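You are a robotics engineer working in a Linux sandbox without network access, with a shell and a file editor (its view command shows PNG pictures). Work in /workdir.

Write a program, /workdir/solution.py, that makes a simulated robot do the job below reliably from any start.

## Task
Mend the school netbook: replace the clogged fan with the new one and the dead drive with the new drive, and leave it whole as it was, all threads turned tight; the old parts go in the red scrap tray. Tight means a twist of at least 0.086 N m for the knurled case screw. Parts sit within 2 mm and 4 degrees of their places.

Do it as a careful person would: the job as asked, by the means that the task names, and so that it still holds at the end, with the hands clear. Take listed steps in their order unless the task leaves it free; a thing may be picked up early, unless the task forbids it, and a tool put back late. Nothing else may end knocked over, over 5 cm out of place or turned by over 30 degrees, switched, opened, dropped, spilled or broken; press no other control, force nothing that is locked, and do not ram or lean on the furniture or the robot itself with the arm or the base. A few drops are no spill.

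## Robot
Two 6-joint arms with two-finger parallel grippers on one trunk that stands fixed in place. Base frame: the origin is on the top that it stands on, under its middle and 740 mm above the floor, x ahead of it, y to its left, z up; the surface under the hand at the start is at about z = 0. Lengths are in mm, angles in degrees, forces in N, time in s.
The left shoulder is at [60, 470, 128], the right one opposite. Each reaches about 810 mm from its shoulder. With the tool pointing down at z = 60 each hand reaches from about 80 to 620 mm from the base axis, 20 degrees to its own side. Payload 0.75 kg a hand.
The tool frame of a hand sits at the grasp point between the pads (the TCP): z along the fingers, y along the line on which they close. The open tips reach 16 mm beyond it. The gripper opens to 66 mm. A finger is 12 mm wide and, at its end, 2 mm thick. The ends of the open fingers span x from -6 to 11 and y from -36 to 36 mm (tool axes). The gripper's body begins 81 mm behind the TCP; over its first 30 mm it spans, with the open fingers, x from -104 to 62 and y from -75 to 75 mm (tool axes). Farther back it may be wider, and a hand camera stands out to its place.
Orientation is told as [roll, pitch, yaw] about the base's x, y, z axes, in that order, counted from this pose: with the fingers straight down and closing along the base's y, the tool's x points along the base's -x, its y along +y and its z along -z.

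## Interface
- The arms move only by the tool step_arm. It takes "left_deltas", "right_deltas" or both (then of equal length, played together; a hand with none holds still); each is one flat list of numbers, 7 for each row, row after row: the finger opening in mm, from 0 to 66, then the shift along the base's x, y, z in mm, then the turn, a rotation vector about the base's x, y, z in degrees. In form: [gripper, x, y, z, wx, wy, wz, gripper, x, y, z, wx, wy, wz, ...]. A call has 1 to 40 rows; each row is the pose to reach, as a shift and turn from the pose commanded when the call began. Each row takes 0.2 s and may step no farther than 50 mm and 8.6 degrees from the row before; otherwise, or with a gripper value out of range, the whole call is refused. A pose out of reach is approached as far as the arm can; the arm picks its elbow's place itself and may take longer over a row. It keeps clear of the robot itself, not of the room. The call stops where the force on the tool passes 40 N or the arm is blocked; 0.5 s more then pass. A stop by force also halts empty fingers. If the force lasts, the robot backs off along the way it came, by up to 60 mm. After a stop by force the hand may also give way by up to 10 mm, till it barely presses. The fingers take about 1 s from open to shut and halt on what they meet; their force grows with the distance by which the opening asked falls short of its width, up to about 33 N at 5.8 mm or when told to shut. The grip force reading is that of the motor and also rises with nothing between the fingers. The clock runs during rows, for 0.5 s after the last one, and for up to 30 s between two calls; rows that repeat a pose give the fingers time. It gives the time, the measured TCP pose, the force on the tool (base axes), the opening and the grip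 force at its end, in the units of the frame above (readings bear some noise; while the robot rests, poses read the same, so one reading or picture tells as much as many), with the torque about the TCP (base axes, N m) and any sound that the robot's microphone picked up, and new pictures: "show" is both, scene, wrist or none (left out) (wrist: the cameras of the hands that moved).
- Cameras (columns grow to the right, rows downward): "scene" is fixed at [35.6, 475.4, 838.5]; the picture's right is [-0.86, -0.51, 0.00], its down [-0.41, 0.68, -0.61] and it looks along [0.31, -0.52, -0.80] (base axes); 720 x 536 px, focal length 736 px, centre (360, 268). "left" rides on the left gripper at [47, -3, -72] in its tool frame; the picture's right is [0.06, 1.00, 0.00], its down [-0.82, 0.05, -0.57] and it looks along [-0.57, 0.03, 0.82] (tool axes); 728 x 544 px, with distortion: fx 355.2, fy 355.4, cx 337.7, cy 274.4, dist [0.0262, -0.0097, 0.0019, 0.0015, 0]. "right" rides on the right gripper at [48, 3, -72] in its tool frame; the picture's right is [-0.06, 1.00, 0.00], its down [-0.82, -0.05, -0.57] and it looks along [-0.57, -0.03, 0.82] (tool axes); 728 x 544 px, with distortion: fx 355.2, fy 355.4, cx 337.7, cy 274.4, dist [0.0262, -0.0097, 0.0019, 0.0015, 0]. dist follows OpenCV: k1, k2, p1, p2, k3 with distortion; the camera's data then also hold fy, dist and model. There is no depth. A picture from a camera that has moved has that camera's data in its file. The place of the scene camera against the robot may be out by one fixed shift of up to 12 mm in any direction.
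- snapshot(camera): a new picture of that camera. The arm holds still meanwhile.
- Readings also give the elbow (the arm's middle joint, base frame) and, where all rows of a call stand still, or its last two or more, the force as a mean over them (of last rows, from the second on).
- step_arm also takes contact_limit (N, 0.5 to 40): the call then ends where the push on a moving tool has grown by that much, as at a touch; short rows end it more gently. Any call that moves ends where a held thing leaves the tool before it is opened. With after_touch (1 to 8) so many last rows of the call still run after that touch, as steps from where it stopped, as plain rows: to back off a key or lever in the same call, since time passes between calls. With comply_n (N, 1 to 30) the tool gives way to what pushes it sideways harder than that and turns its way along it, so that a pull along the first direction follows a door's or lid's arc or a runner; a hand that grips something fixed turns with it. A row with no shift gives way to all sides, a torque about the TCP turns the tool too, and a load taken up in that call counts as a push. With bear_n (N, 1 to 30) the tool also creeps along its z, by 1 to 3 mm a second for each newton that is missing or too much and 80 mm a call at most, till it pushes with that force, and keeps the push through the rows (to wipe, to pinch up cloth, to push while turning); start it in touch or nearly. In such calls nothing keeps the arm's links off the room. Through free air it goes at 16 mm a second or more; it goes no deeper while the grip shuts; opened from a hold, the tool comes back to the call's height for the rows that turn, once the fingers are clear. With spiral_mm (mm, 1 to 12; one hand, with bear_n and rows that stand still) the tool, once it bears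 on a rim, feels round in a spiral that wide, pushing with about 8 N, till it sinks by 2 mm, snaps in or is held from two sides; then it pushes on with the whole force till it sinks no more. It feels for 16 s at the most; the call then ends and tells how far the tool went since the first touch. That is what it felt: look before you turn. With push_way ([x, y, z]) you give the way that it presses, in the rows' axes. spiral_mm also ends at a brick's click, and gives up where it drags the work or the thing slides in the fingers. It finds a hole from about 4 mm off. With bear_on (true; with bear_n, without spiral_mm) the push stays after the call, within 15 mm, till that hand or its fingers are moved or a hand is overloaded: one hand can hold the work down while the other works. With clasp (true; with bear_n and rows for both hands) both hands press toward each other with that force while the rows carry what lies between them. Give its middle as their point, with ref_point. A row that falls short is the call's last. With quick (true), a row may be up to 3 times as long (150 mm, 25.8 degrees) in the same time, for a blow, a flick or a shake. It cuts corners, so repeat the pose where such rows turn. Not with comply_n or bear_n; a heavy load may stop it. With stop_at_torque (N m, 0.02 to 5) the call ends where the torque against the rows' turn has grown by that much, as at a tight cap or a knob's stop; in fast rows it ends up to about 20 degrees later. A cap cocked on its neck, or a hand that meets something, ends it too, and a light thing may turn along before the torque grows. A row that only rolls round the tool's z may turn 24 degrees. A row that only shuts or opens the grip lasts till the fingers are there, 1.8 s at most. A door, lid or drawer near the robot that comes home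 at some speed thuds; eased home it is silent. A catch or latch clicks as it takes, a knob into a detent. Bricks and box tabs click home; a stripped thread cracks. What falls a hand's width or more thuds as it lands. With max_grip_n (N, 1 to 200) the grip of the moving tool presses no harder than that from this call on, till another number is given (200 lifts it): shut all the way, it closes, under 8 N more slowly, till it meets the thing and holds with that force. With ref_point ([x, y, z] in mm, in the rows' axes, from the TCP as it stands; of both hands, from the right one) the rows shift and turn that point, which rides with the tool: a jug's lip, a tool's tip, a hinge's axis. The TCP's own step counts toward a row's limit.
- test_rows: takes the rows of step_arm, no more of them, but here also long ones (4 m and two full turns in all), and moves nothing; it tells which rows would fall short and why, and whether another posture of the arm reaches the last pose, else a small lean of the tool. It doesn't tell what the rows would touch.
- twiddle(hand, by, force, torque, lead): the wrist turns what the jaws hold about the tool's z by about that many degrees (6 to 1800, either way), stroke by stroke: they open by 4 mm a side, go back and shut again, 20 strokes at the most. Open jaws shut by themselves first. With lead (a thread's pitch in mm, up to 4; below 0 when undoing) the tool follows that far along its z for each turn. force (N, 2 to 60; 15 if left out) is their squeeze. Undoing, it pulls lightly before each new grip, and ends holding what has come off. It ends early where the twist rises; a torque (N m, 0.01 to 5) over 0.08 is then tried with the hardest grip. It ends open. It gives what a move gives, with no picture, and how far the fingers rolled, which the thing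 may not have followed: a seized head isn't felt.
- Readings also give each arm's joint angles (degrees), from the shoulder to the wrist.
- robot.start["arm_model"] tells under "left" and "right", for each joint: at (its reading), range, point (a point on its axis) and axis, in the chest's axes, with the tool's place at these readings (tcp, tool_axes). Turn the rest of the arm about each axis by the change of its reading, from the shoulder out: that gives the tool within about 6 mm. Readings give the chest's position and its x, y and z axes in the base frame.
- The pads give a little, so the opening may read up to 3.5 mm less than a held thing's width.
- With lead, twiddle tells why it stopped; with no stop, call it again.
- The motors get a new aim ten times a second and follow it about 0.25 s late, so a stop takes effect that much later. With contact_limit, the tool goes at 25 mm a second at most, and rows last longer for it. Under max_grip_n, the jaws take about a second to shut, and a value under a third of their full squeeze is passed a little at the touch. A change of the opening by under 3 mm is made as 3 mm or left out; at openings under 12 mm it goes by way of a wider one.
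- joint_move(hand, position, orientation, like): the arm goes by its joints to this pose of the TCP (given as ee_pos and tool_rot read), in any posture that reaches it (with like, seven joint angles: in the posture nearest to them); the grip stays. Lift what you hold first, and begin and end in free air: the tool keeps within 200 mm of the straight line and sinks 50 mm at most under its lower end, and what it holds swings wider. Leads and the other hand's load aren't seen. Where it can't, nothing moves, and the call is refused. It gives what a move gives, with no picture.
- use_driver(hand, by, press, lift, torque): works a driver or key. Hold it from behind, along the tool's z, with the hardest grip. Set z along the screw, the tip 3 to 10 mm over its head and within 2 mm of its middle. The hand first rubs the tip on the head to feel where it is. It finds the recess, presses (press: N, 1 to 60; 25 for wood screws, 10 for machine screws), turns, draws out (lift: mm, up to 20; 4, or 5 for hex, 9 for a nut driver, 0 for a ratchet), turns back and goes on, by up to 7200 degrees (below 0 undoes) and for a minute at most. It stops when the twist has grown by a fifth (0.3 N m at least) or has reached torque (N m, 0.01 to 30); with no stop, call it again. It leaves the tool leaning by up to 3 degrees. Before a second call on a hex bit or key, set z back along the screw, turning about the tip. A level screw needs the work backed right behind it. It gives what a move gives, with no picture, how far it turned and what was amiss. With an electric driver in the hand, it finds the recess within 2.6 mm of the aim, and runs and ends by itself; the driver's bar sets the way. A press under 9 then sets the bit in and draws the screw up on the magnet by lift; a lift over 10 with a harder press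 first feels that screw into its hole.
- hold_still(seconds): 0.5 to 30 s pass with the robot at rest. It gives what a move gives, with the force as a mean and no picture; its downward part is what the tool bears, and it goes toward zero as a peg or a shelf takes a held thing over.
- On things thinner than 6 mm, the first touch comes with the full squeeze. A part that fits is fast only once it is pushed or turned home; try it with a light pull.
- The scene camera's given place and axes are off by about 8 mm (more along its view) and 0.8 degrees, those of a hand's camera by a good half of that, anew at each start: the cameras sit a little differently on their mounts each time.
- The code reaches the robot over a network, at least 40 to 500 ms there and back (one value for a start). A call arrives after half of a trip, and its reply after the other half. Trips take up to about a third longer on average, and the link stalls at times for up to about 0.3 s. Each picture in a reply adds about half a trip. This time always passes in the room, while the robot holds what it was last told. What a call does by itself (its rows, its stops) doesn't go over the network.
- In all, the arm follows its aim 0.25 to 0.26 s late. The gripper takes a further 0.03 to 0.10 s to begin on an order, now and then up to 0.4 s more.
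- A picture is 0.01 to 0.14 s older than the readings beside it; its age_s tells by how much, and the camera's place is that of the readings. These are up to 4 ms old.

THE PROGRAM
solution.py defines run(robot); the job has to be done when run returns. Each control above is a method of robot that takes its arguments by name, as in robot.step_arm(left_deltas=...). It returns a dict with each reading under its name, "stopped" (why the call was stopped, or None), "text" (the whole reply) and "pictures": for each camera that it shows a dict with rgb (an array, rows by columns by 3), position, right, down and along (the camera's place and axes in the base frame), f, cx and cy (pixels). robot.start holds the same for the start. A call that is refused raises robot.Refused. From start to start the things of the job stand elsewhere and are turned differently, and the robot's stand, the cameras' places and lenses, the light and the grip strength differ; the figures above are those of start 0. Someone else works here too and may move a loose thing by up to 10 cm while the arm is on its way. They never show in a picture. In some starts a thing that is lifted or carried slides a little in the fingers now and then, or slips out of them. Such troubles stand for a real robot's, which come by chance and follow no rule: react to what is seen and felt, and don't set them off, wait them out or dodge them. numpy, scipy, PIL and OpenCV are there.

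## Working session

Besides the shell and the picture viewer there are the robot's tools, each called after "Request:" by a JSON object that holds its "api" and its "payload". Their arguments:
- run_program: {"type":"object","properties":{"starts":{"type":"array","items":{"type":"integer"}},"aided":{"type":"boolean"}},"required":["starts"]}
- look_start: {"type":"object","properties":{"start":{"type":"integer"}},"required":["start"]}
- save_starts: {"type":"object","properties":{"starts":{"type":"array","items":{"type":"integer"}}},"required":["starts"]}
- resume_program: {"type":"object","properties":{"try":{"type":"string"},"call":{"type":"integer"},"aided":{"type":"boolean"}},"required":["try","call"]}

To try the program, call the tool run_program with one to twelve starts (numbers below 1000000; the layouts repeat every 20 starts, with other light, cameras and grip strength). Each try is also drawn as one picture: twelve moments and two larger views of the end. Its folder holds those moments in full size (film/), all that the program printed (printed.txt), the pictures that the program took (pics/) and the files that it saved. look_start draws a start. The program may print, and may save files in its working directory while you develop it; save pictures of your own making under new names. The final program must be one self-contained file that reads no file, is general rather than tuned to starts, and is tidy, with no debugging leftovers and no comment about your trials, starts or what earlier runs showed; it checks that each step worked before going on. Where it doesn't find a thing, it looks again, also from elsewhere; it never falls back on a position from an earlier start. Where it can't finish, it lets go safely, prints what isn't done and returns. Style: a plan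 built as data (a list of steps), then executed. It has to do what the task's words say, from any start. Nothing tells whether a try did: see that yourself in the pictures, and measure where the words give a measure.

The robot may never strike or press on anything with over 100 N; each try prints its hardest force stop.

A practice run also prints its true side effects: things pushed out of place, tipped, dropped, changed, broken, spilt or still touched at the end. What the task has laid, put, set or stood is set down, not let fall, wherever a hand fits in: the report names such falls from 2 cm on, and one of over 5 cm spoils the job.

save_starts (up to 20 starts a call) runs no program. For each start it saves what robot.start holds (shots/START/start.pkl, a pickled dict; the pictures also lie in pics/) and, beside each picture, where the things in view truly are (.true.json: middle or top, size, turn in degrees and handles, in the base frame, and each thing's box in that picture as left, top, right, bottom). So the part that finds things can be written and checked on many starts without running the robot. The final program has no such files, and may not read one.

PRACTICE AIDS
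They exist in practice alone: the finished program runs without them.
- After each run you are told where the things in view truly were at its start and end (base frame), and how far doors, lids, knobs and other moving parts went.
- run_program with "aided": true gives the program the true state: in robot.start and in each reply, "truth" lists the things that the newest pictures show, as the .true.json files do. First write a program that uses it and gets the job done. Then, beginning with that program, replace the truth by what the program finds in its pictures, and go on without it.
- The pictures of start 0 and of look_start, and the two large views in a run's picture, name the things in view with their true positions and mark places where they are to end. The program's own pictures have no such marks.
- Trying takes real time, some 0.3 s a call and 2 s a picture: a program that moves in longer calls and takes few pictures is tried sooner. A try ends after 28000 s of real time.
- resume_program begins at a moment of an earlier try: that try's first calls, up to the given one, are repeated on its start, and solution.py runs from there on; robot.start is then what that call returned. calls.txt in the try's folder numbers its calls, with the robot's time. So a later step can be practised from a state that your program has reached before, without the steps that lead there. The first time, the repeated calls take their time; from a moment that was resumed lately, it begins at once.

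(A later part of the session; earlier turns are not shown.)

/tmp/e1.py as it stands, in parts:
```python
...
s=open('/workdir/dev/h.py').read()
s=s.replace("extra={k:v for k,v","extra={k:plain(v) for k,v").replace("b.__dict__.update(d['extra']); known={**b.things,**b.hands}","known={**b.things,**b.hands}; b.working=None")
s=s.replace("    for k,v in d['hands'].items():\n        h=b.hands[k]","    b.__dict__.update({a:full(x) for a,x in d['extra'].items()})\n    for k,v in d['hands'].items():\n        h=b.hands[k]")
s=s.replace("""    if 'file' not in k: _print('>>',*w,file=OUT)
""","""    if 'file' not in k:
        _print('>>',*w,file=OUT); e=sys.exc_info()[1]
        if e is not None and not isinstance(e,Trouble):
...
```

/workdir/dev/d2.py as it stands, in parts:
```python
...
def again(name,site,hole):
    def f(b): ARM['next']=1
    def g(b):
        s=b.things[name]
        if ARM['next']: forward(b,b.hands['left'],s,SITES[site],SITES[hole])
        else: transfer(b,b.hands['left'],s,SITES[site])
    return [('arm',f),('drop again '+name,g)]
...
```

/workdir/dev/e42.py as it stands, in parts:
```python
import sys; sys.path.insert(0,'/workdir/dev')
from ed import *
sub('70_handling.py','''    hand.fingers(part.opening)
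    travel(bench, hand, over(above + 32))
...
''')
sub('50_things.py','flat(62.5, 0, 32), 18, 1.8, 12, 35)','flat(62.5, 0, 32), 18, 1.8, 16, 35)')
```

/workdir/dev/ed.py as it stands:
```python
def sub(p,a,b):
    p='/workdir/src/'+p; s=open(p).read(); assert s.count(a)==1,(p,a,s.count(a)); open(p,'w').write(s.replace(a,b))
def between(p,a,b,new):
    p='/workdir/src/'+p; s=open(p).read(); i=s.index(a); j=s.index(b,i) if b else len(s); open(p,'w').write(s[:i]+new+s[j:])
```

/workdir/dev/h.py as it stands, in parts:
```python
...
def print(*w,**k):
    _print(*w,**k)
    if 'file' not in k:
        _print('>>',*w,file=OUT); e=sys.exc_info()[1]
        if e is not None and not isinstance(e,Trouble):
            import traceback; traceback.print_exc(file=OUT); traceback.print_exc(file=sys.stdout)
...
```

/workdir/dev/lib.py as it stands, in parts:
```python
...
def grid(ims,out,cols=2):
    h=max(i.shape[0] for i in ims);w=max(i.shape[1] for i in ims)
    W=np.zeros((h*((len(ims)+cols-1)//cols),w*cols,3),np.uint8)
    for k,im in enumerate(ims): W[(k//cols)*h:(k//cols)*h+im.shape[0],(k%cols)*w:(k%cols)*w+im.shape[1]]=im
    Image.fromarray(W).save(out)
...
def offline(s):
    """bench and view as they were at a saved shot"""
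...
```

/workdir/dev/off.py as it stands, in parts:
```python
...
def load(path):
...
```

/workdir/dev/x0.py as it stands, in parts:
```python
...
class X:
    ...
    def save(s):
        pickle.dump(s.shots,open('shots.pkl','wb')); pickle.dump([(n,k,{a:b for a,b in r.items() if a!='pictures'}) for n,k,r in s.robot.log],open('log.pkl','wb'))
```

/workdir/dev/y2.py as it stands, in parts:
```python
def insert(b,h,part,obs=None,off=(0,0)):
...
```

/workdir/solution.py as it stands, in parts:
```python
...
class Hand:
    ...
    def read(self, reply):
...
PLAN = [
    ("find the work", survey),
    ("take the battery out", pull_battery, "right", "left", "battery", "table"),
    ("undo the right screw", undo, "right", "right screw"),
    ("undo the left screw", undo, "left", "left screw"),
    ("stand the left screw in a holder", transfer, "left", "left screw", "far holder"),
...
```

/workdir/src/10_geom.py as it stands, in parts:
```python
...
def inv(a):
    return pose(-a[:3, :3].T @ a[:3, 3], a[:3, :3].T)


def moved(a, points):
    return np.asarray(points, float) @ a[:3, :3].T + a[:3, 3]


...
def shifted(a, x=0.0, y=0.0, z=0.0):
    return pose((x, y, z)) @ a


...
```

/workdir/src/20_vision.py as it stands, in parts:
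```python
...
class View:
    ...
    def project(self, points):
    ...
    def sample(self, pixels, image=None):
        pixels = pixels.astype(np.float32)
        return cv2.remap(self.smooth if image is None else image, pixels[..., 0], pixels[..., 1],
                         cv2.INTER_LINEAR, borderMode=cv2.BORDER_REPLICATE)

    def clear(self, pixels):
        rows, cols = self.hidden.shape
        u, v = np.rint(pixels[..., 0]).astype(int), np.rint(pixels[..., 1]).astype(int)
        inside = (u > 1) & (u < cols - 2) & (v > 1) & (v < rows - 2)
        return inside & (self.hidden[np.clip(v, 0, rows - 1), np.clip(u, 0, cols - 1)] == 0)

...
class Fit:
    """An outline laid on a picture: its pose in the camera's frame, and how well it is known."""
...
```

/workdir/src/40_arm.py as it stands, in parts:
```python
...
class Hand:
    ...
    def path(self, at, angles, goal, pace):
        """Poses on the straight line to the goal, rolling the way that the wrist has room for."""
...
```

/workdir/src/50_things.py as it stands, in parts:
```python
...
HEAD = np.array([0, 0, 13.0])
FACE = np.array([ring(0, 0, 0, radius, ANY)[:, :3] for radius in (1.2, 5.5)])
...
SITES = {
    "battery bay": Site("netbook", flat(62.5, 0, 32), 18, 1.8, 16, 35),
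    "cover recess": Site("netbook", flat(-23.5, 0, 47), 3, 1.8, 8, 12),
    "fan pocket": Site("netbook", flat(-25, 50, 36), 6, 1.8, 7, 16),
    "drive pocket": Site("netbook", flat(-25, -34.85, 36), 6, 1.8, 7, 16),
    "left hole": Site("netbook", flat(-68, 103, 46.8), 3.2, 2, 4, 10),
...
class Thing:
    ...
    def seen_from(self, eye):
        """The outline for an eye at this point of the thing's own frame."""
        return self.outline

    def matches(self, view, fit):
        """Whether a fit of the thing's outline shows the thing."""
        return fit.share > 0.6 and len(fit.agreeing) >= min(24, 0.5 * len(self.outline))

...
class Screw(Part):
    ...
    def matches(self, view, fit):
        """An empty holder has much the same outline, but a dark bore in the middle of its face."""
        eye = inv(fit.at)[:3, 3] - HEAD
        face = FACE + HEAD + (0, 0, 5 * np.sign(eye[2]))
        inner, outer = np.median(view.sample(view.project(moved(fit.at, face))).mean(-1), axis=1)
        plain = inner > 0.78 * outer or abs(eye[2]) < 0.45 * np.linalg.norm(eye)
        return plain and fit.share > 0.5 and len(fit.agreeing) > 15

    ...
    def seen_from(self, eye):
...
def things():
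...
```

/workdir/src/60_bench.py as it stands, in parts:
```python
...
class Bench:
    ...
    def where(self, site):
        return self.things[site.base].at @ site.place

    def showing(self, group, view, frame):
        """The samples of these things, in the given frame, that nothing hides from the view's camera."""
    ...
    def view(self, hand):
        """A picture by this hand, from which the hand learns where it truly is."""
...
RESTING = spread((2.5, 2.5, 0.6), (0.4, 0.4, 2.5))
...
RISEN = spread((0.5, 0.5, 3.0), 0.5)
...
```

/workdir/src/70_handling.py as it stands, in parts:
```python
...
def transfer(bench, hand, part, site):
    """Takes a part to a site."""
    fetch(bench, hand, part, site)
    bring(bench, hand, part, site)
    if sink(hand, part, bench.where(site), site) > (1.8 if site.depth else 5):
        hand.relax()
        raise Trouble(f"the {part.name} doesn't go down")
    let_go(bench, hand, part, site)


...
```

```bash
cd /workdir && show(){ grep -v "no fix" runs/042_start$1/notes.txt | grep -B$2 -A$3 "^>> [a-z]" | cut -c1-200; echo ------; }; show 60 8 12; show 58 4 4
```

```text
[510] gripped R15.1 cover [ -67.5 -265.1   11.5   -0.1    0.0    0.3] T[-67,-265,19]y0t0 [ 0.3 -0.6 -0.2 -0.5 -0.1  0.0] [ 0.7 -0.7 -0.5 -0.5 -0.1  0.0]
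     drag 6.5/1 4.1/2 0.5/1
[513] lifted R15.1 cover [ -67.0 -265.5   20.0   -0.3    0.3    0.4] T[-67,-266,27]y0t0 [-0.5  0.4  0.5  0.3 -0.2 -0.2]
[514] in hand R15.1 cover [ -67.0 -265.7   20.3   -0.2    0.3    0.3] T[-67,-265,27]y0t0 98 99 98 106 [ 0.0 -0.2  0.3  0.2  0.0 -0.1]
[516] in hand R15.1 cover [-24.9  -2.5  59.9  -0.4   0.4   0.1] T[-25,-3,67]y0t1 100 97 100 106 [-0.0 -0.0  0.0 -0.0  0.0  0.0]
     drag -4.4/1 -3.3/6 -3.3/8 -3.2/9
[521] down R15.1 cover [-22.3   2.4  48.7   0.9  -0.4  -0.4] T[-22,2,56]y-1t1 [-1.2 -1.9 -1.7 -0.9  0.4  0.3]
[525] let go R36.2 cover [-20.9   2.6  49.1   0.6  -0.6  -0.6] T[-21,3,57]y-1t1 [ 2.6  2.1  2.1  0.6 -0.6 -0.4]
>> put the cover on: the cover doesn't lie as it should
[531] found L66.0 cover [-21.3   1.8  51.8   1.7   0.5  -0.7] T[-21,3,57]y-1t1
[535]   sighted L66.0 cover [-21.1   2.5  49.3   0.7  -0.7  -0.7] T[-21,3,57]y-1t1
[542] found cover [-20.4   2.9  47.5   2.5  -1.0  -0.3] T[-21,3,57]y-1t1
[546]   sighted L66.0 cover [-21.1   2.5  49.3   0.8  -0.6  -0.7] T[-21,3,57]y-1t1
[546] grip R36.2 cover [-21.1   2.5  49.3   0.8  -0.6  -0.7] T[-21,3,57]y-1t1 (90, 0, (0, 0, 0)) 0.1
[566] gripped R15.1 cover [-20.3   2.9  49.8   0.3  -1.3  -0.6] T[-20,2,57]y-1t1 [-0.1 -0.4  0.6 -0.0  0.9  0.0] [-0.7 -0.0  0.6  0.1  1.0 -0.1]
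     drag 7.0/1 6.2/5 1.4/3 0.2/4
[570] lifted R15.1 cover [-20.5   2.8  58.6   0.2  -1.3  -0.7] T[-20,2,66]y-1t1 [ 0.1  0.0  0.2  0.1 -0.0  0.0]
[571] in hand R15.1 cover [-20.2   2.3  58.7   0.7  -1.2  -0.7] T[-20,2,66]y-1t1 97 96 97 105 [ 0.0 -0.6 -0.0  0.5  0.1 -0.0]
[573] in hand R15.1 cover [-25.0  -0.3  61.0  -0.4   0.3  -0.0] T[-25,0,68]y0t1 91 90 91 105 [ 0.0 -0.0  0.0  0.0  0.0 -0.0]
     drag -1.7/-7 -1.7/-6 -1.7/-4 -1.7/-3 -1.7/-1 -1.7/-1 -1.7/-1 -1.7/1 -1.7/2 -1.7/4 -1.6/4 -1.4/4 -1.4/4 -1.4/3 -1.4/5 -1.4/7 -1.4/7 -1.3/10
[595] down R15.1 cover [-22.9   1.4  46.8   0.3  -0.3   0.1] T[-23,1,54]y0t0 [-0.4 -0.9  0.2 -0.3  0.3 -0.2]
--
[739] on screw L30.2 left screw [-68.0 103.5  42.0   0.0   0.0  -0.0] T[-68,104,52]y193t0 [ 0.2 -1.3 -0.2 -0.7 -0.2  0.6]
   !! [740] None stopped in row 10 (left hand): the torque grew by the amount asked; the commanded pose is 
[740] stroke L16.6 left screw [-68.0 103.5  42.0   0.0   0.0  -0.0] T[-68,103,52]y113t0 {'stop_at_torque': 0.07} 82 True
[745] on screw L29.5 left screw [-67.9 103.3  42.0   0.0   0.0  -0.0] T[-68,103,52]y113t0 [ 1.3  1.1  0.4 -0.2 -0.3  0.0]
   !! [746] None stopped in row 4 (left hand): the torque grew by the amount asked; the commanded pose is n
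[746] stroke L16.3 left screw [-67.9 103.3  42.0   0.0   0.0  -0.0] T[-68,104,52]y97t0 {'stop_at_torque': 0.095} 21 True
[749] on screw L30.2 left screw [-67.8 103.3  42.0   0.0   0.0  -0.0] T[-68,104,52]y97t0 [ 0.1  0.9  0.7 -0.2  0.1 -0.1]
[750] stroke L30.5 left screw [-67.8 103.3  42.0   0.0   0.0  -0.0] T[-68,104,52]y96t0 {} 0 False
>> tighten the left screw: the left screw isn't seen
[755] found L66.0 left screw [-68.5 103.5  43.9  -0.2   0.0  -0.0] T[-68,104,52]y96t0
[757]   sighted L66.0 left screw [-68.5 103.6  43.8  -0.0  -0.1  -0.0] T[-68,104,52]y96t0
[759]   sighted L66.0 left screw [-67.6 102.9  44.1  -0.1  -1.0  -0.0] T[-68,104,52]y96t0
[766] on screw L30.0 left screw [-67.8 103.2  42.0   0.0   0.0  -0.0] T[-68,104,52]y96t0 [ 0.4  0.4  0.2 -0.1 -0.0 -0.0]
   !! [767] None stopped in row 4 (left hand): the torque grew by the amount asked; the commanded pose is n
[767] stroke L16.1 left screw [-67.8 103.2  42.0   0.0   0.0  -0.0] T[-68,104,52]y106t0 {'stop_at_torque': 0.07} 5 True
[778] on screw L30.0 left screw [-67.8 103.2  42.0   0.0   0.0   0.0] T[-68,104,52]y106t0 [ 0.4 -1.6  1.4 -0.5 -0.1  4.9]
   !! [779] None stopped in row 4 (left hand): the torque grew by the amount asked; the commanded pose is n
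[779] stroke L16.3 left screw [-67.8 103.2  42.0   0.0   0.0   0.0] T[-68,104,52]y100t0 {'stop_at_torque': 0.095} 17 True
[782] on screw L30.2 left screw [-67.8 103.2  42.0   0.0   0.0  -0.0] T[-68,104,52]y101t0 [ 0.0  0.8 -1.1  0.5  0.1 -0.1]
[783] stroke L30.5 left screw [-67.8 103.2  42.0   0.0   0.0  -0.0] T[-68,104,52]y98t0 {} 0 False
>> tighten the left screw: the left screw isn't seen
[788] found L66.0 left screw [-68.5 103.6  43.9   0.4   0.1  -0.0] T[-68,104,52]y98t0
[790]   sighted L66.0 left screw [-68.5 103.7  43.9   0.5  -0.2  -0.0] T[-68,104,52]y98t0
[792]   sighted L66.0 left screw [-67.7 102.9  43.9  -0.3  -0.9  -0.0] T[-68,104,52]y98t0
[802] on screw L30.0 left screw [-67.8 103.3  42.0   0.0   0.0  -0.0] T[-68,104,52]y98t0 [ 1.3 -2.0  0.1 -0.5 -0.2  0.1]
   !! [803] None stopped in row 4 (left hand): the torque grew by the amount asked; the commanded pose is n
[803] stroke L16.3 left screw [-67.8 103.3  42.0   0.0   0.0  -0.0] T[-68,104,52]y106t0 {'stop_at_torque': 0.07} 5 True
[805] on screw L30.2 left screw [-67.9 103.3  42.0   0.0   0.0   0.0] T[-68,104,52]y106t0 [-0.0 -0.3  0.8 -0.0  0.2  4.7]
   !! [806] None stopped in row 3 (left hand): the torque grew by the amount asked; the commanded pose is n
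[806] stroke L16.3 left screw [-67.9 103.3  42.0   0.0   0.0   0.0] T[-68,104,52]y103t0 {'stop_at_torque': 0.095} 14 True
[809] on screw L30.2 left screw [-67.8 103.3  42.0   0.0   0.0  -0.0] T[-68,104,52]y103t0 [ 0.0  0.1  0.9  0.1  0.0 -0.1]
[810] stroke L30.2 left screw [-67.8 103.3  42.0   0.0   0.0  -0.0] T[-68,104,52]y97t0 {} 0 False
[812] rise L30.2 left screw [-67.8 103.3  42.0   0.0   0.0  -0.1] T[-68,104,52]y97t0 0.2
------
     drag 21.0/4 20.9/8 20.3/13 18.8/12 15.1/9 12.4/10 7.4/0 3.3/-0 1.2/4 -2.9/1
[48] lifted R53.5 battery [63.1  0.2 56.0 -0.1  0.2 -0.2] T[63,1,71]y0t1 [-0.5  0.2 -2.9  0.1 -0.0  0.3]
[49] in hand R53.5 battery [63.1  1.3 55.8  1.2  0.2 -0.3] T[63,1,71]y0t1 91 92 91 96 [-0.0  1.2 -0.2  1.3  0.0 -0.1]
   !! [53] None stopped in row 36 (right hand): the held thing left the tool; the commanded pose is now th
>> take the battery out: the battery slipped out of the right hand
[56] found R66.1 battery [-248.2 -138.5    0.6    1.5    0.0   18.0] T[-248,-138,15]y18t0
[58]   sighted R66.1 battery [-248.0 -138.6    0.3    0.6    0.2   17.9] T[-248,-138,15]y18t0
[60]   sighted R66.1 battery [-248.0 -138.4    0.3    1.0    0.2   17.8] T[-248,-138,15]y18t0
[60] grip R66.1 battery [-248.0 -138.4    0.3    1.0    0.2   17.8] T[-248,-138,15]y18t0 (90, 0, (0, 0, 0)) 0.1
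--
[425] down R48.7 new fan [-24.2  51.1  36.0  -0.1  -0.1  -0.0] T[-24,51,41]y0t0 [-0.7 -0.3 -0.0  0.1  0.1 -0.0]
[429] let go R57.7 new fan [-24.5  51.1  35.8  -0.3   0.2  -0.1] T[-25,51,41]y0t0 [ 0.4  0.3 -0.2 -0.3  0.2 -0.1]
== 9 scrap the dead drive call 429 t=691.1
[431] grip L57.7 dead drive [-25.0 -34.1  36.0  -0.0   0.0  -0.0] T[-25,-37,40]y0t0 (90, 15, (0, 0, 0)) 1.4
>> scrap the dead drive: the fingers don't get round the dead drive
[459] grip L61.9 dead drive [-25.0 -34.2  36.1  -0.1   0.0  -0.0] T[-25,-37,40]y0t0 (90, 15, (0, 0, 0)) 1.4
[475] gripped L52.9 dead drive [-25.1 -34.1  35.8   0.0  -0.3   0.3] T[-25,-37,40]y0t0 [-0.5 -0.2  0.8 -0.3  0.3 -0.3] [ 0.2 -0.1  0.7 -0.4  0.2 -0.2]
     drag 6.1/-1 4.3/0 1.6/1 -0.3/-0
[479] lifted L52.9 dead drive [-25.7 -34.4  45.1   0.1   0.0   0.4] T[-25,-37,49]y0t0 [ 0.5  0.3 -0.3 -0.1 -0.3 -0.1]
--
== 15 tighten the right screw call 718 t=1155.5
[726] on screw R30.2 right screw [ -68.1 -102.3   46.3   -0.0    0.0   -0.1] T[-69,-102,56]y143t0 [-0.2 -0.8 -0.6  0.3  0.0  0.3]
[727] stroke R30.2 right screw [ -68.1 -102.3   45.6   -0.0    0.0   -0.1] T[-69,-102,55]y184t0 {'stop_at_torque': 0.07} 1 False
[733] on screw R30.2 right screw [ -68.2 -102.1   45.6   -0.0    0.0   -0.2] T[-69,-102,55]y184t0 [ 3.1  2.8  4.1  0.8 -0.5  0.6]
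>> tighten the right screw: the fingers don't get round the right screw
[742] on screw R30.2 right screw [ -68.4 -102.2   45.6   -0.0    0.0   -0.2] T[-69,-102,55]y184t0 [-0.0  1.0 -0.4  0.2 -0.1  0.3]
[743] stroke R30.5 right screw [ -68.4 -102.2   44.9   -0.0    0.0   -0.2] T[-69,-102,55]y225t0 {'stop_at_torque': 0.07} 0 False
[744] on screw R30.5 right screw [ -68.2 -102.3   44.9   -0.0    0.0   -0.1] T[-69,-102,55]y225t0 [ 0.5 -0.3 -0.3 -0.2 -0.2  0.1]
[745] stroke R30.2 right screw [ -68.2 -102.3   44.2   -0.0    0.0   -0.1] T[-69,-102,54]y268t0 {'stop_at_torque': 0.07} 0 False
------
```

```bash
cd /workdir && cat > dev/t32.py <<'E'
from off import *
run=sys.argv[1]
S=pickle.load(open(f'runs/{run}/shots.pkl','rb'))
for t in sys.argv[2:]:
    print(t,[(i,s['tag']) for i,s in enumerate(S) if abs(int(s['tag'])-int(t))<4])
E
python3 dev/t32.py 042_start60 752 785 812; cat dev/off.py; cat dev/t28.py
```

```text
752 [(131, '749'), (132, '752'), (133, '755')]
785 [(140, '782'), (141, '785'), (142, '788')]
812 [(149, '809'), (150, '812')]
import os,time; os.environ['PARTS']='10,20,30,40,50,60,70,80'
import lib
from lib import *
def note(*a): pass
lib.note=note
def load(path):
    d=pickle.load(open('/workdir/runs/'+path,'rb')); b=Bench.__new__(Bench); b.robot=None
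    b.hands={k:Hand.__new__(Hand) for k in d['hands']}; b.things=things(); b.netbook=b.things['netbook']; known={**b.things,**b.hands}; b.working=None
    def full(v):
        if isinstance(v,tuple) and len(v)==2 and isinstance(v[0],str): return known[v[1]] if v[0]=='ref' else Site(*v[1])
        return v
    b.__dict__.update({a:full(x) for a,x in d['extra'].items()})
    for k,v in d['hands'].items():
        h=b.hands[k]; h.__dict__.update({a:full(x) for a,x in v.items()}); h.arm=Arm.__new__(Arm); h.arm.__dict__.update(v['arm'])
    for k,v in d['things'].items(): b.things[k].__dict__.update({a:full(x) for a,x in v.items()})
    return b
from off import *
import re
rows=[]
for f in sorted(glob.glob('/workdir/runs/03[156]_*/notes.txt')):
    L=[l for l in open(f) if 'drag' not in l and 'jump' not in l]; on=False; S=None
    for i,l in enumerate(L):
        if l.startswith('=='): on='start the' in l
        m=on and re.match(r'\[(\d+)\] in hand \S+ (\w+) screw.*T\[(.*?)\]y(-?\d+)t(\d+)',l)
        if m and ' down ' in L[i-1] and ('let go' in L[i+1] or '>>' in L[i+1]):
            S=S or pickle.load(open(f.replace('notes.txt','shots.pkl'),'rb'))
            s=[s for s in S if s['tag']==m[1]][0]; b,v=offline(s)
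            fit = b.fit(v, b.netbook, NUDGED); b.netbook.place = v.camera @ fit.at
            sc=b.things[m[2]+' screw']; site=SITES[m[2]+' hole']; out=[]
            for cov in (spread(0.3,(7,7,0.1)),):
                sc.put(b.where(site),v.hand); fit=b.fit(v,sc,cov); at=v.camera@fit.at
                out+=[sc.matches(v,fit),fit.share,tilt(at),*(moved(at,HEAD)-moved(b.where(site),HEAD))]
            rows.append([int(m[5]),*out])
A=np.array(rows,float); np.set_printoptions(precision=1)
print(len(A)); print(A[np.argsort(-A[:,3])][:12]); print(A[:,1].min(),A[:,2].min(),np.median(A[:,3]))
```

```bash
cd /workdir && grep -n "def offline" -A22 dev/*.py | head -40; cat > dev/t33.py <<'E'
from off import *
S=pickle.load(open(f'runs/{sys.argv[1]}/shots.pkl','rb')); ims=[]
for i in map(int,sys.argv[3:]):
    s=S[i]; b,v=offline(s); sc=b.things[sys.argv[2]+' screw']
    fit=b.fit(v,sc,RISEN)
    eye = inv(fit.at)[:3, 3] - HEAD
    face = FACE + HEAD + (0, 0, 5 * np.sign(eye[2]))
    print(i,sc.matches(v,fit),fit.share,len(fit.agreeing),fit.shown,fit.samples,np.median(v.sample(v.project(moved(fit.at, face))).mean(-1), axis=1),(v.camera@fit.at-sc.at)[:3,3])
    o=b.showing([sc],v,sc.at); px=v.project(moved(fit.at,o[:,:3])); c=px.mean(0).astype(int)
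    im=cv2.resize(np.ascontiguousarray(v.rgb[c[1]-70:c[1]+70,c[0]-70:c[0]+70]),None,fx=3,fy=3,interpolation=cv2.INTER_CUBIC)
    for k,p in enumerate(px): cv2.circle(im,tuple(((p-c+70.5)*3).astype(int)),2,(0,255,0) if k in fit.agreeing else (255,0,0),-1)
    ims.append(im)
grid(ims,'/workdir/v/a.png',3)
E
python3 dev/t33.py 042_start60 left 132 141 150
```

```text
dev/lib.py:47:def offline(s):
dev/lib.py-48-    """bench and view as they were at a saved shot"""
dev/lib.py-49-    b=Bench.__new__(Bench); b.things=things(); b.netbook=b.things['netbook']
dev/lib.py-50-    class H: pass
dev/lib.py-51-    b.hands={}
dev/lib.py-52-    for k,at in s['hands'].items(): h=H(); h.at=at; h.name=k; h.load=None; h.width=66; b.hands[k]=h
dev/lib.py-53-    b.netbook.place=s['things']['netbook']
dev/lib.py-54-    for k,t in b.things.items():
dev/lib.py-55-        if k in s['things'] and k!='netbook': t.put(s['things'][k],{**b.things,**b.hands}.get(s['holders'][k]))
dev/lib.py-56-    v=View(shot(s)); v.hidden=finger_mask(v,inv(s['mount']),s['width']); v.hand=b.hands[s['h']]; v.camera=s['cam']
dev/lib.py-57-    return b,v
132 False 1.0 50 50 50 [73.98 97.3 ] [-0.01 -0.04  0.25]
141 False 1.0 50 50 50 [ 90.49 124.54] [-0.02  0.01  0.13]
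150 True 0.96 48 50 50 [76.89 82.37] [-0.06 -0.03  0.07]
```

View /workdir/v/a.png

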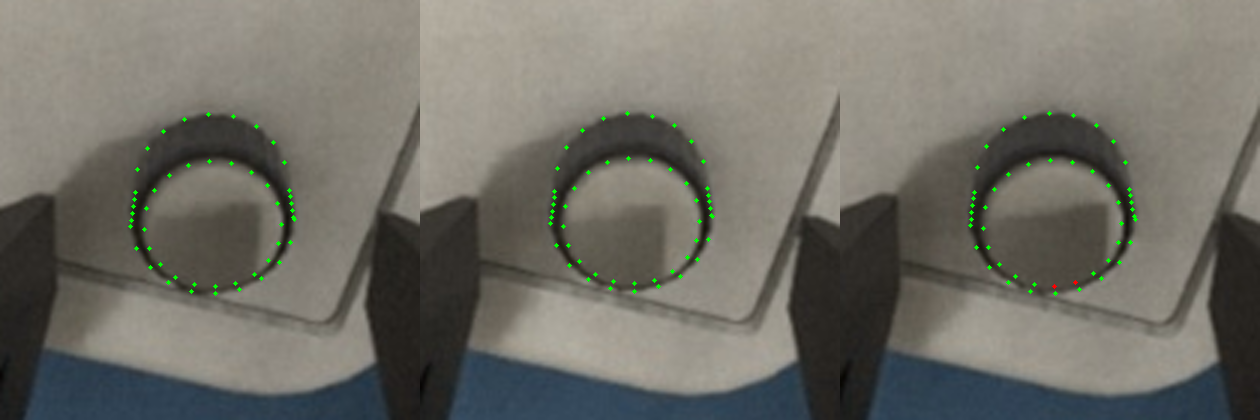

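```bash
cd /workdir && cat > dev/t34.py <<'E'
from off import *
import glob
from multiprocessing import Pool
def one(d):
    S=pickle.load(open(d+'/shots.pkl','rb')); out=[]
    for i,s in enumerate(S):
        if i<6: continue
        b,v=offline(s); scr=[b.things['left screw'],b.things['right screw']]
        cases=[(1,sc.at) for sc in scr]
        for n in('near holder','far holder'):
            at=b.where(SITES[n])
            if all(np.linalg.norm((sc.at-at)[:3,3])>40 for sc in scr): cases.append((0,shifted(at,z=-11)))
        for real,at in cases:
            loc=moved(inv(v.camera)@at,HEAD)
            if loc[2]<40 or np.linalg.norm(loc)>230 or not v.clear(v.project(loc)): continue
            eye=moved(inv(at),v.camera[:3,3])-HEAD
            if abs(eye[2])<.45*np.linalg.norm(eye): continue
            sc=scr[0]; fit=Fit(v,sc.seen_from(eye+HEAD),inv(v.camera)@at,RESTING)
            if fit.share<.5 or len(fit.agreeing)<16: continue
            face=FACE+HEAD+(0,0,5); g=v.sample(v.project(moved(fit.at,face))).mean(-1)
            out.append((real,np.median(g[0])/np.median(g[1]),np.median(g[0])/np.percentile(g[1],20),np.median(g[0])/np.percentile(g[1],10),fit.share,int(d.split('start')[1]),i))
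    return out
A=np.array(sum(Pool(2).map(one,sorted(glob.glob('runs/042_*'))+sorted(glob.glob('runs/041_*'))),[]))
np.save('v/t34.npy',A); np.set_printoptions(precision=2,suppress=True)
for real in(1,0):
    a=A[A[:,0]==real]; print(real,len(a))
    for q in((0,.2,1,5,50) if real else (50,90,95,99,100)): print('  ',q,np.percentile(a[:,1:4],q,axis=0))
E
time python3 dev/t34.py
```

```text
1 2159
   0 [0.73 0.97 0.99]
   0.2 [0.88 0.98 1.01]
   1 [0.91 1.01 1.01]
   5 [0.95 1.02 1.03]
   50 [1.01 1.09 1.14]
0 500
   50 [0.45 0.47 0.48]
   90 [0.62 0.73 0.79]
   95 [0.66 0.78 0.91]
   99 [0.71 1.47 1.89]
   100 [0.74 2.06 2.67]
real	0m53.319s
user	1m44.757s
sys	0m0.558s
```

```bash
cd /workdir && python3 - <<'E'
import numpy as np
np.set_printoptions(precision=2,suppress=True)
A=np.load('v/t34.npy'); e=A[A[:,0]==0]; r=A[A[:,0]==1]
print(e[e[:,2]>.85]); print(r[np.argsort(r[:,1])][:8])
E
```

```text
[[  0.     0.57   1.51   1.91   0.68  51.    99.  ]
 [  0.     0.71   0.9    1.11   0.58  52.    99.  ]
 [  0.     0.71   0.9    1.01   0.58  53.    37.  ]
 [  0.     0.58   1.85   1.94   0.63  53.    99.  ]
 [  0.     0.74   1.26   1.76   0.56  54.    99.  ]
 [  0.     0.73   1.79   2.67   0.59  55.   103.  ]
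 [  0.     0.68   1.47   2.45   0.72  55.   105.  ]
 [  0.     0.61   0.93   1.78   0.76  56.   101.  ]
 [  0.     0.71   0.91   1.06   0.5   57.   109.  ]
 [  0.     0.69   0.88   1.02   0.57  59.   103.  ]
 [  0.     0.61   2.06   2.22   0.68  39.    99.  ]
 [  0.     0.62   1.71   1.89   0.57  43.   101.  ]
 [  0.     0.7    0.88   1.02   0.5   47.    36.  ]
 [  0.     0.73   1.01   1.14   0.52  47.    37.  ]
 [  0.     0.68   0.88   0.99   0.62  47.   110.  ]
 [  0.     0.62   0.92   1.16   0.54  50.   103.  ]]
[[  1.     0.73   1.03   1.09   1.    60.   141.  ]
 [  1.     0.76   0.97   1.01   1.    60.   132.  ]
 [  1.     0.83   1.05   1.1    1.    45.   115.  ]
 [  1.     0.88   1.07   1.09   0.96  60.   137.  ]
 [  1.     0.88   1.16   1.25   0.86  59.    16.  ]
 [  1.     0.88   1.06   1.11   1.   140.   122.  ]
 [  1.     0.89   1.16   1.22   0.88  43.    18.  ]
 [  1.     0.89   1.13   1.22   0.96  60.   146.  ]]
```

```bash
cd /workdir && python3 - <<'E'
import numpy as np
np.set_printoptions(precision=2,suppress=True)
A=np.load('v/t34.npy'); e=A[A[:,0]==0]; r=A[A[:,0]==1]
g=e[e[:,4]>.85]; print(len(g),np.sort(g[:,2])[-6:]); g=r[r[:,4]<=.85]; print(len(g),np.sort(g[:,1])[:6])
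E
cat > dev/e43.py <<'E'
import sys; sys.path.insert(0,'/workdir/dev')
from ed import *
sub('50_things.py','''        """An empty holder has much the same outline, but a dark bore in the middle of its face."""
''','''        """An empty holder has much the same outline, but a bore in its face that is darker than any shadow."""
''')
sub('50_things.py','''        inner, outer = np.median(view.sample(view.project(moved(fit.at, face))).mean(-1), axis=1)
        plain = inner > 0.78 * outer or abs(eye[2]) < 0.45 * np.linalg.norm(eye)
''','''        inner, outer = view.sample(view.project(moved(fit.at, face))).mean(-1)
        shade = np.percentile(outer, 20 if fit.share > 0.85 else 50)
        plain = np.median(inner) > 0.8 * shade or abs(eye[2]) < 0.45 * np.linalg.norm(eye)
''')
E
python3 dev/e43.py; python3 dev/t33.py 042_start60 left 132 141 150; head -c 600 dev/t29.py
```

```text
0 []
419 [0.9  0.92 0.92 0.93 0.93 0.93]
132 True 1.0 50 50 50 [73.98 97.3 ] [-0.01 -0.04  0.25]
141 True 1.0 50 50 50 [ 90.49 124.54] [-0.02  0.01  0.13]
150 True 0.96 48 50 50 [76.89 82.37] [-0.06 -0.03  0.07]
from off import *
import multiprocessing as mp
cv2.setNumThreads(1)
D=[]
for run in sys.argv[1].split(','):
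  for d in sorted(glob.glob(f'/workdir/runs/{run}*/')):
    try: S=pickle.load(open(d+'shots.pkl','rb')); L=pickle.load(open(d+'log.pkl','rb'))
    except Exception: continue
    if 'truth' not in L[0][2]: continue
    n0=int(S[0]['tag'])-2 if int(S[0]['tag'])>10 else 0
    if n0: continue
    b0=[t for t in L[0][2]['truth'] if t['name']=='blue work board'][0]; o=np.array([b0['centre'][0]+5,b0['centre'][1],0]); k=0
    for i,s in enumerate(S):
        if s['width']<60 or not 120<moved(s[
```

```bash
cd /workdir && cat > dev/t35.py <<'E'
import re,glob,sys,numpy as np
np.set_printoptions(precision=1,suppress=True,linewidth=150)
D={}
for f in sum((glob.glob(f'runs/{r}_*/notes.txt') for r in sys.argv[1:]),[]):
    step=None
    for l in open(f):
        if l.startswith('=='): step=re.match(r'== (\d+ .*) call',l)[1]
        m=re.match(r'\[\d+\] down \S+ ([a-z ]+?) \[.*\[([^\]]*)\]\s*$',l)
        if m: v=np.array(m[2].split(),float); D.setdefault(step,[]).append((-v[2],np.hypot(*v[:2])))
for k,v in D.items():
    v=np.array(v); print(k,len(v),'z',np.sort(v[:,0])[[0,len(v)//2]],np.sort(v[:,0])[-6:],'xy',np.sort(v[:,1])[-3:])
E
python3 dev/t35.py 036 041 042
```

```text
1 take the battery out 35 z [-1.4 -0.3] [0.4 0.4 0.4 0.6 0.6 0.8] xy [1.6 3.  3.1]
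4 stand the left screw in a holder 35 z [-0.7 -0.2] [0.2 0.2 0.2 0.3 0.4 0.4] xy [0.8 0.9 1.1]
5 stand the right screw in a holder 35 z [-1.5 -0.8] [-0.2 -0.1  0.1  0.1  0.6  1.2] xy [1.3 1.3 1.7]
6 lay the cover aside 35 z [-1.1 -0.3] [-0.1 -0.1 -0.1  0.   0.1  0.4] xy [1.7 1.8 1.9]
7 scrap the clogged fan 35 z [-0.3  0.3] [0.4 0.5 0.5 0.5 0.8 0.9] xy [1.5 1.6 1.8]
8 fit the new fan 36 z [-0.5  0.1] [0.2 0.3 0.3 0.3 0.6 3.2] xy [1.  1.1 1.1]
9 scrap the dead drive 35 z [-0.1  0.5] [1.2 1.2 1.3 1.5 2.1 2.4] xy [1.5 1.7 2.1]
10 fit the new drive 35 z [-0.9 -0.3] [-0.1 -0.1 -0.1 -0.1 -0.   1.4] xy [0.9 1.1 1.8]
11 put the cover on 36 z [-0.7  0. ] [0.1 0.1 0.1 0.2 0.2 1.7] xy [1.2 1.9 2.2]
12 start the right screw 72 z [-3.3 -0.4] [0.4 0.4 2.7 3.1 3.2 4.3] xy [3.4 3.6 6.7]
13 start the left screw 77 z [-1.  0.] [ 0.8  2.6  2.8  3.2  6.6 37.7] xy [ 2.4  2.4 30.4]
16 put the battery in 36 z [-0.9  0.3] [ 0.8  1.   3.5  3.8 11.4 15.3] xy [1.3 1.4 1.9]
3 undo the left screw 1 z [2.3 2.3] [2.3] xy [2.4]
```

```bash
cd /workdir && grep -A2 -H "down .* new drive" runs/0{36,41,42}_*/notes.txt | grep -B1 -A1 "\-1\.4 " | cut -c1-200 | head; cat > dev/e44.py <<'E'
import sys; sys.path.insert(0,'/workdir/dev')
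from ed import *
sub('70_handling.py','> (1.8 if site.depth else 5):','> (1.2 if site.depth else 5):')
E
python3 dev/e44.py; cat dev/t20.py | head -30; for s in 51 52 53 54 55 56 57 58 59 60 61 62; do python3 dev/t20.py 042_start$s 2>&1 | cut -c1-200; done | head -40
```

```text
--
runs/041_start42/notes.txt:[567] down R52.9 new drive [-26.5 -33.9  37.4  -0.2   0.4   0.2] T[-24,-37,42]y0t2 [ 1.8 -0.3 -1.4  0.2 -0.4 -0.2]
runs/041_start42/notes.txt-[571] let go R61.9 new drive [-24.7 -34.2  35.6  -0.1   0.0  -0.2] T[-24,-37,40]y0t0 [ 0.0  0.1 -0.4 -0.1  0.0 -0.2]
from off import *
import glob
for run in sorted(glob.glob(f'runs/{sys.argv[1]}_start*')):
    L=pickle.load(open(run+'/log.pkl','rb')); out={'left':[],'right':[]}; last=None
    for i,(n,k,r) in enumerate(L):
        if n=='step_arm':
            h='left' if 'left_deltas' in k else 'right'; d=np.reshape(k[h+'_deltas'],(-1,7)); by=np.linalg.norm(d[:,4:],axis=1).max(); p=r[h+'_ee_pos'][:2]
            if 'stop_at_torque' in k or (d[0,0]==0 and d[-1,0]>0):
              def yaw(r): 
                T=[t for t in r.get('truth',[]) if 'screw' in t['name'] and np.hypot(*(np.array(t['centre'][:2])-p))<40]; return T[0]['yaw'] if T else np.nan
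              if by<100 or r['stopped']:
                st=r['stopped'] or ''; row=st.split('row ')[1].split()[0] if 'row ' in st else '-'
                out[h].append(f"{by:.0f}:r{row} T{r[h+'_torque'][2]:.2f} y{yaw(r):.0f}" + (f">{yaw(L[i+1][2]):.0f}" if yaw(L[i+1][2])!=yaw(r) else ''))
        if 'left_ee_pos' in r: last=r
    for h in out:
        if out[h]: print(run[9:],h[0],' | '.join(out[h]))
```

```bash
cd /workdir && python3 dev/t20.py 042 | cut -c1-220
```

```text
start51 l 160:r11 T-0.16 y41 | 30:r4 T-0.17 y28 | 26:r- T-0.10 y25
start51 r 160:r14 T-0.27 y13 | 30:r4 T-0.19 y12 | 26:r- T-0.16 y11
start52 l 160:r11 T-0.25 y49 | 30:r3 T-0.26 y44 | 26:r- T-0.08 y38
start52 r 160:r11 T-0.30 y51 | 30:r4 T-0.28 y37 | 26:r- T-0.07 y36
start53 l 160:r12 T-0.21 y6 | 30:r4 T-0.17 y-2 | 26:r- T-0.07 y-3
start53 r 160:r10 T-0.26 y41 | 30:r5 T0.00 y26 | 26:r- T-0.11 y21
start54 l 160:r11 T-0.22 y22 | 30:r4 T-0.24 y15 | 26:r- T-0.07 y14
start54 r 160:r10 T-0.26 y52 | 30:r4 T-0.16 y39 | 26:r- T-0.14 y37
start55 l 160:r11 T-0.30 y45>46 | 30:r4 T-0.24 y39 | 26:r- T-0.13 y38
start55 r 160:r12 T-0.19 y46 | 30:r4 T-0.20 y34>35 | 26:r- T-0.08 y34
start56 l 160:r10 T-0.23 y54 | 30:r4 T-0.33 y40 | 26:r- T-0.09 y37
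start56 r 160:r10 T-0.14 y76 | 30:r4 T-0.35 y61 | 26:r- T-0.11 y59
start57 l 160:r11 T-0.18 y70 | 30:r4 T-0.20 y68 | 26:r- T-0.13 y67
start57 r 160:r12 T-0.20 y15 | 30:r4 T-0.36 y2 | 26:r- T-0.12 y-1
start58 l 160:r12 T-0.26 y41 | 30:r4 T-0.28 y36 | 26:r- T-0.06 y33
start58 r 160:r10 T-0.15 y53>54 | 30:r4 T-0.17 y41>42 | 26:r- T-0.13 y40
start59 l 160:r11 T-0.24 y77>78 | 30:r4 T-0.31 y68 | 26:r- T-0.06 y67
start59 r 160:r12 T-0.27 y41 | 30:r4 T-0.22 y35 | 26:r- T-0.14 y34
start60 l 160:r10 T-0.23 y23 | 30:r4 T-0.24 y7 | 26:r- T-0.05 y6 | 160:r4 T-0.26 y16 | 30:r4 T-0.20 y10>11 | 26:r- T-0.15 y8 | 160:r4 T-0.32 y16 | 30:r3 T-0.23 y13 | 26:r- T-0.06 y7
start60 r 160:r12 T-0.25 y36 | 30:r6 T-0.16 y28 | 26:r- T-0.13 y23
start61 l 160:r11 T-0.28 y45 | 30:r4 T-0.24 y39 | 26:r- T-0.11 y38
start61 r 160:r11 T-0.22 y48 | 30:r4 T-0.23 y39 | 26:r- T-0.15 y37
start62 l 160:r11 T-0.13 y45 | 30:r4 T-0.30 y30>31 | 26:r- T-0.10 y28
start62 r 160:r13 T-0.23 y28 | 30:r4 T-0.20 y24 | 26:r- T-0.17 y22
```

```bash
cd /workdir && cat > src/05_head.py <<'E'
"""Mends the school netbook: takes it apart, scraps the old fan and drive, fits the new ones and closes it again.

The outlines of the things are fitted to the cameras' pictures. That tells where the things lie and, as the
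joints' readings are coarse, where the hands truly are. PLAN, at the end, lists the steps. Each step checks its
result and is tried again if it went wrong; a thing that isn't where it should be is searched for.
"""
E
cat > dev/fin.py <<'E'
import ast,glob,re,builtins,sys
src=''.join(open(f).read() for f in sorted(glob.glob('/workdir/src/*.py')))
src=''.join(l for l in src.splitlines(True) if not re.match(r'\s*note\(',l))
open(sys.argv[1] if len(sys.argv)>1 else '/workdir/solution.py','w').write(src)
tree=ast.parse(src); lines=src.splitlines()
print(len(lines),'lines; long:',[(i+1,len(l)) for i,l in enumerate(lines) if len(l)>120])
loads={n.id for n in ast.walk(tree) if isinstance(n,ast.Name) and isinstance(n.ctx,ast.Load)}
attrs={n.attr for n in ast.walk(tree) if isinstance(n,ast.Attribute) and isinstance(n.ctx,ast.Load)}
top=set()
for n in tree.body:
    if isinstance(n,(ast.FunctionDef,ast.ClassDef)): top.add(n.name)
    elif isinstance(n,ast.Assign): top|={m.id for t in n.targets for m in ast.walk(t) if isinstance(m,ast.Name)}
    elif isinstance(n,(ast.Import,ast.ImportFrom)): top|={a.asname or a.name for a in n.names}
print('unused top:',sorted(top-loads-{'run'}))
print('unused methods:',[m.name for c in tree.body if isinstance(c,ast.ClassDef) for m in c.body if isinstance(m,ast.FunctionDef) and m.name not in attrs and m.name!='__init__'])
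print('unused attrs:',sorted({n.attr for n in ast.walk(tree) if isinstance(n,ast.Attribute) and isinstance(n.ctx,ast.Store)}-attrs))
fs=[f for f in tree.body if isinstance(f,ast.FunctionDef)]+[m for c in tree.body if isinstance(c,ast.ClassDef) for m in c.body if isinstance(m,ast.FunctionDef)]
for f in fs:
    st={n.id for n in ast.walk(f) if isinstance(n,ast.Name) and isinstance(n.ctx,ast.Store)}|{a.arg for a in ast.walk(f) if isinstance(a,ast.arg)}|{g.name for g in ast.walk(f) if isinstance(g,ast.FunctionDef) and g is not f}|{h.name for h in ast.walk(f) if isinstance(h,ast.ExceptHandler) and h.name}
    ld={n.id for n in ast.walk(f) if isinstance(n,ast.Name) and isinstance(n.ctx,ast.Load)}
    if st-ld-{'_','self'}: print('unused in',f.name,sorted(st-ld-{'_','self'}))
    if ld-st-top-set(dir(builtins)): print('UNDEFINED in',f.name,ld-st-top-set(dir(builtins)))
    if st&top: print('shadows in',f.name,sorted(st&top))
E
python3 dev/fin.py /workdir/v/final.py; grep -n "PARTS" dev/lib.py
```

```text
1883 lines; long: [(281, 122), (338, 122), (601, 123), (641, 122), (722, 124), (770, 121), (776, 127), (791, 122), (831, 125), (941, 130), (1144, 122), (1205, 122), (1497, 128)]
unused top: []
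unused methods: ['rays']
unused attrs: ['__doc__']
shadows in from_twist ['twist']
shadows in behind ['leave']
unused in set_down ['bench']
shadows in learn ['twist']
shadows in settle ['twist']
unused in seen_from ['eye']
unused in matches ['view']
shadows in __init__ ['looks']
6:_load(os.environ.get('PARTS','10,20,30').split(','))
```

```bash
cd /workdir && awk 'length>120 {print FILENAME":"FNR": "$0}' src/*.py | grep -v "note("; grep -n "twist(bench\|leave(\|looks(\|set_down(\|\.rays" src/*.py dev/d2.py dev/h.py | cut -c1-140
```

```text
src/20_vision.py:176:     deviation = np.sqrt(0.25 ** 2 + (0.012 / np.maximum(here[rows, best], 0.01)) ** 2 + (outline[index, 7] * per_mm) ** 2)
src/20_vision.py:233:             found.append((-score[i, j], pose(centre + top + ((i - half) * cell, (j - half) * cell, 0), lie) @ pose(-top)))
src/40_arm.py:207:         stopped = self.step([[self.grip, *difference(self.arm.order(command), origin)] for command in commands], **options)
src/40_arm.py:247:                 lead = lead + (np.sign(step) * self.arm.stiction(station) - lead) * np.clip(np.abs(step) / 0.1, 0, 1) ** 2
src/40_arm.py:328:                 lead = np.clip(np.linalg.solve(effect, [0, 0, way, 0, 0, 0]) / 0.02, -1, 1) * self.arm.stiction(self.angles)
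src/50_things.py:31: BATTERY = np.vstack([box(-20, 20, -85, 85, 30.5, DARK, 0.1, step, 1, sides) for step, sides in ((5, "nf"), (1.5, "rl"))])
src/50_things.py:37:                          line((0, 1.9, 0), (0, 1.9, 7.5), ANY, 0.25, 1.8), line((0, -1.9, 7.5), (0, -1.9, 0), ANY, 0.25, 1.8)])
src/50_things.py:52: TRAY_BODIES = [(-54, -52, -78, 78, 0, 19), (52, 54, -78, 78, 0, 19), (-53, 53, -79, -77, 0, 19), (-53, 53, 77, 79, 0, 19)]
src/50_things.py:92:     sure, least = 0.75, 0.6  # for a find in a new place, these shares of its outline in view, and of all of it, have to show
src/50_things.py:202:         return np.vstack([rims, placed(flat(0, 0, 0, np.degrees(np.arctan2(y, x))), sides[:len(sides) * (aside > 0.4 * abs(z))])])
src/60_bench.py:164:             taken = any(np.linalg.norm(np.cross(sight, twin.middle - eye)) < 12 * np.linalg.norm(sight) for twin in twins)
src/70_handling.py:30:     """The tool's pose in the part's frame that suits all of these places: as central and upright as there is room for."""
src/70_handling.py:331:     hand.move(level @ flat(-28 * way, 0) @ grip, level @ flat(28 * way, 0) @ grip, level @ flat(20 * way, 0, 30) @ grip, pace=5)
src/50_things.py:214:def looks(edge):
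src/50_things.py:222:    fan = dict(bodies=[(-25, 25, -26, 25, 0, 6)], width=50, room=8, grip_height=1.8, **looks(FAN_EDGE))
src/50_things.py:223:    drive = dict(bodies=[(-26, 26, -35, 35, 0, 6.5)], width=54, room=8, grip_height=1.8, **looks(DRIVE_EDGE))
src/70_handling.py:266:def set_down(bench, hand):
src/70_handling.py:316:def leave(hand):
src/70_handling.py:348:            leave(helper)
src/70_handling.py:368:            leave(hand)
src/70_handling.py:494:        set_down(bench, hand)
src/70_handling.py:600:def twist(bench, hand, screw, by, pace, **options):
src/70_handling.py:624:        if twist(bench, hand, screw, by, pace, stop_at_torque=SNUG) and rise_of(screw) < 0.9:
src/70_handling.py:627:    if not any(twist(bench, hand, screw, 30, 11, stop_at_torque=TIGHT) for _ in range(3)):
src/70_handling.py:629:    twist(bench, hand, screw, 26, 2.5)
src/80_plan.py:38:        set_down(bench, hand)
```

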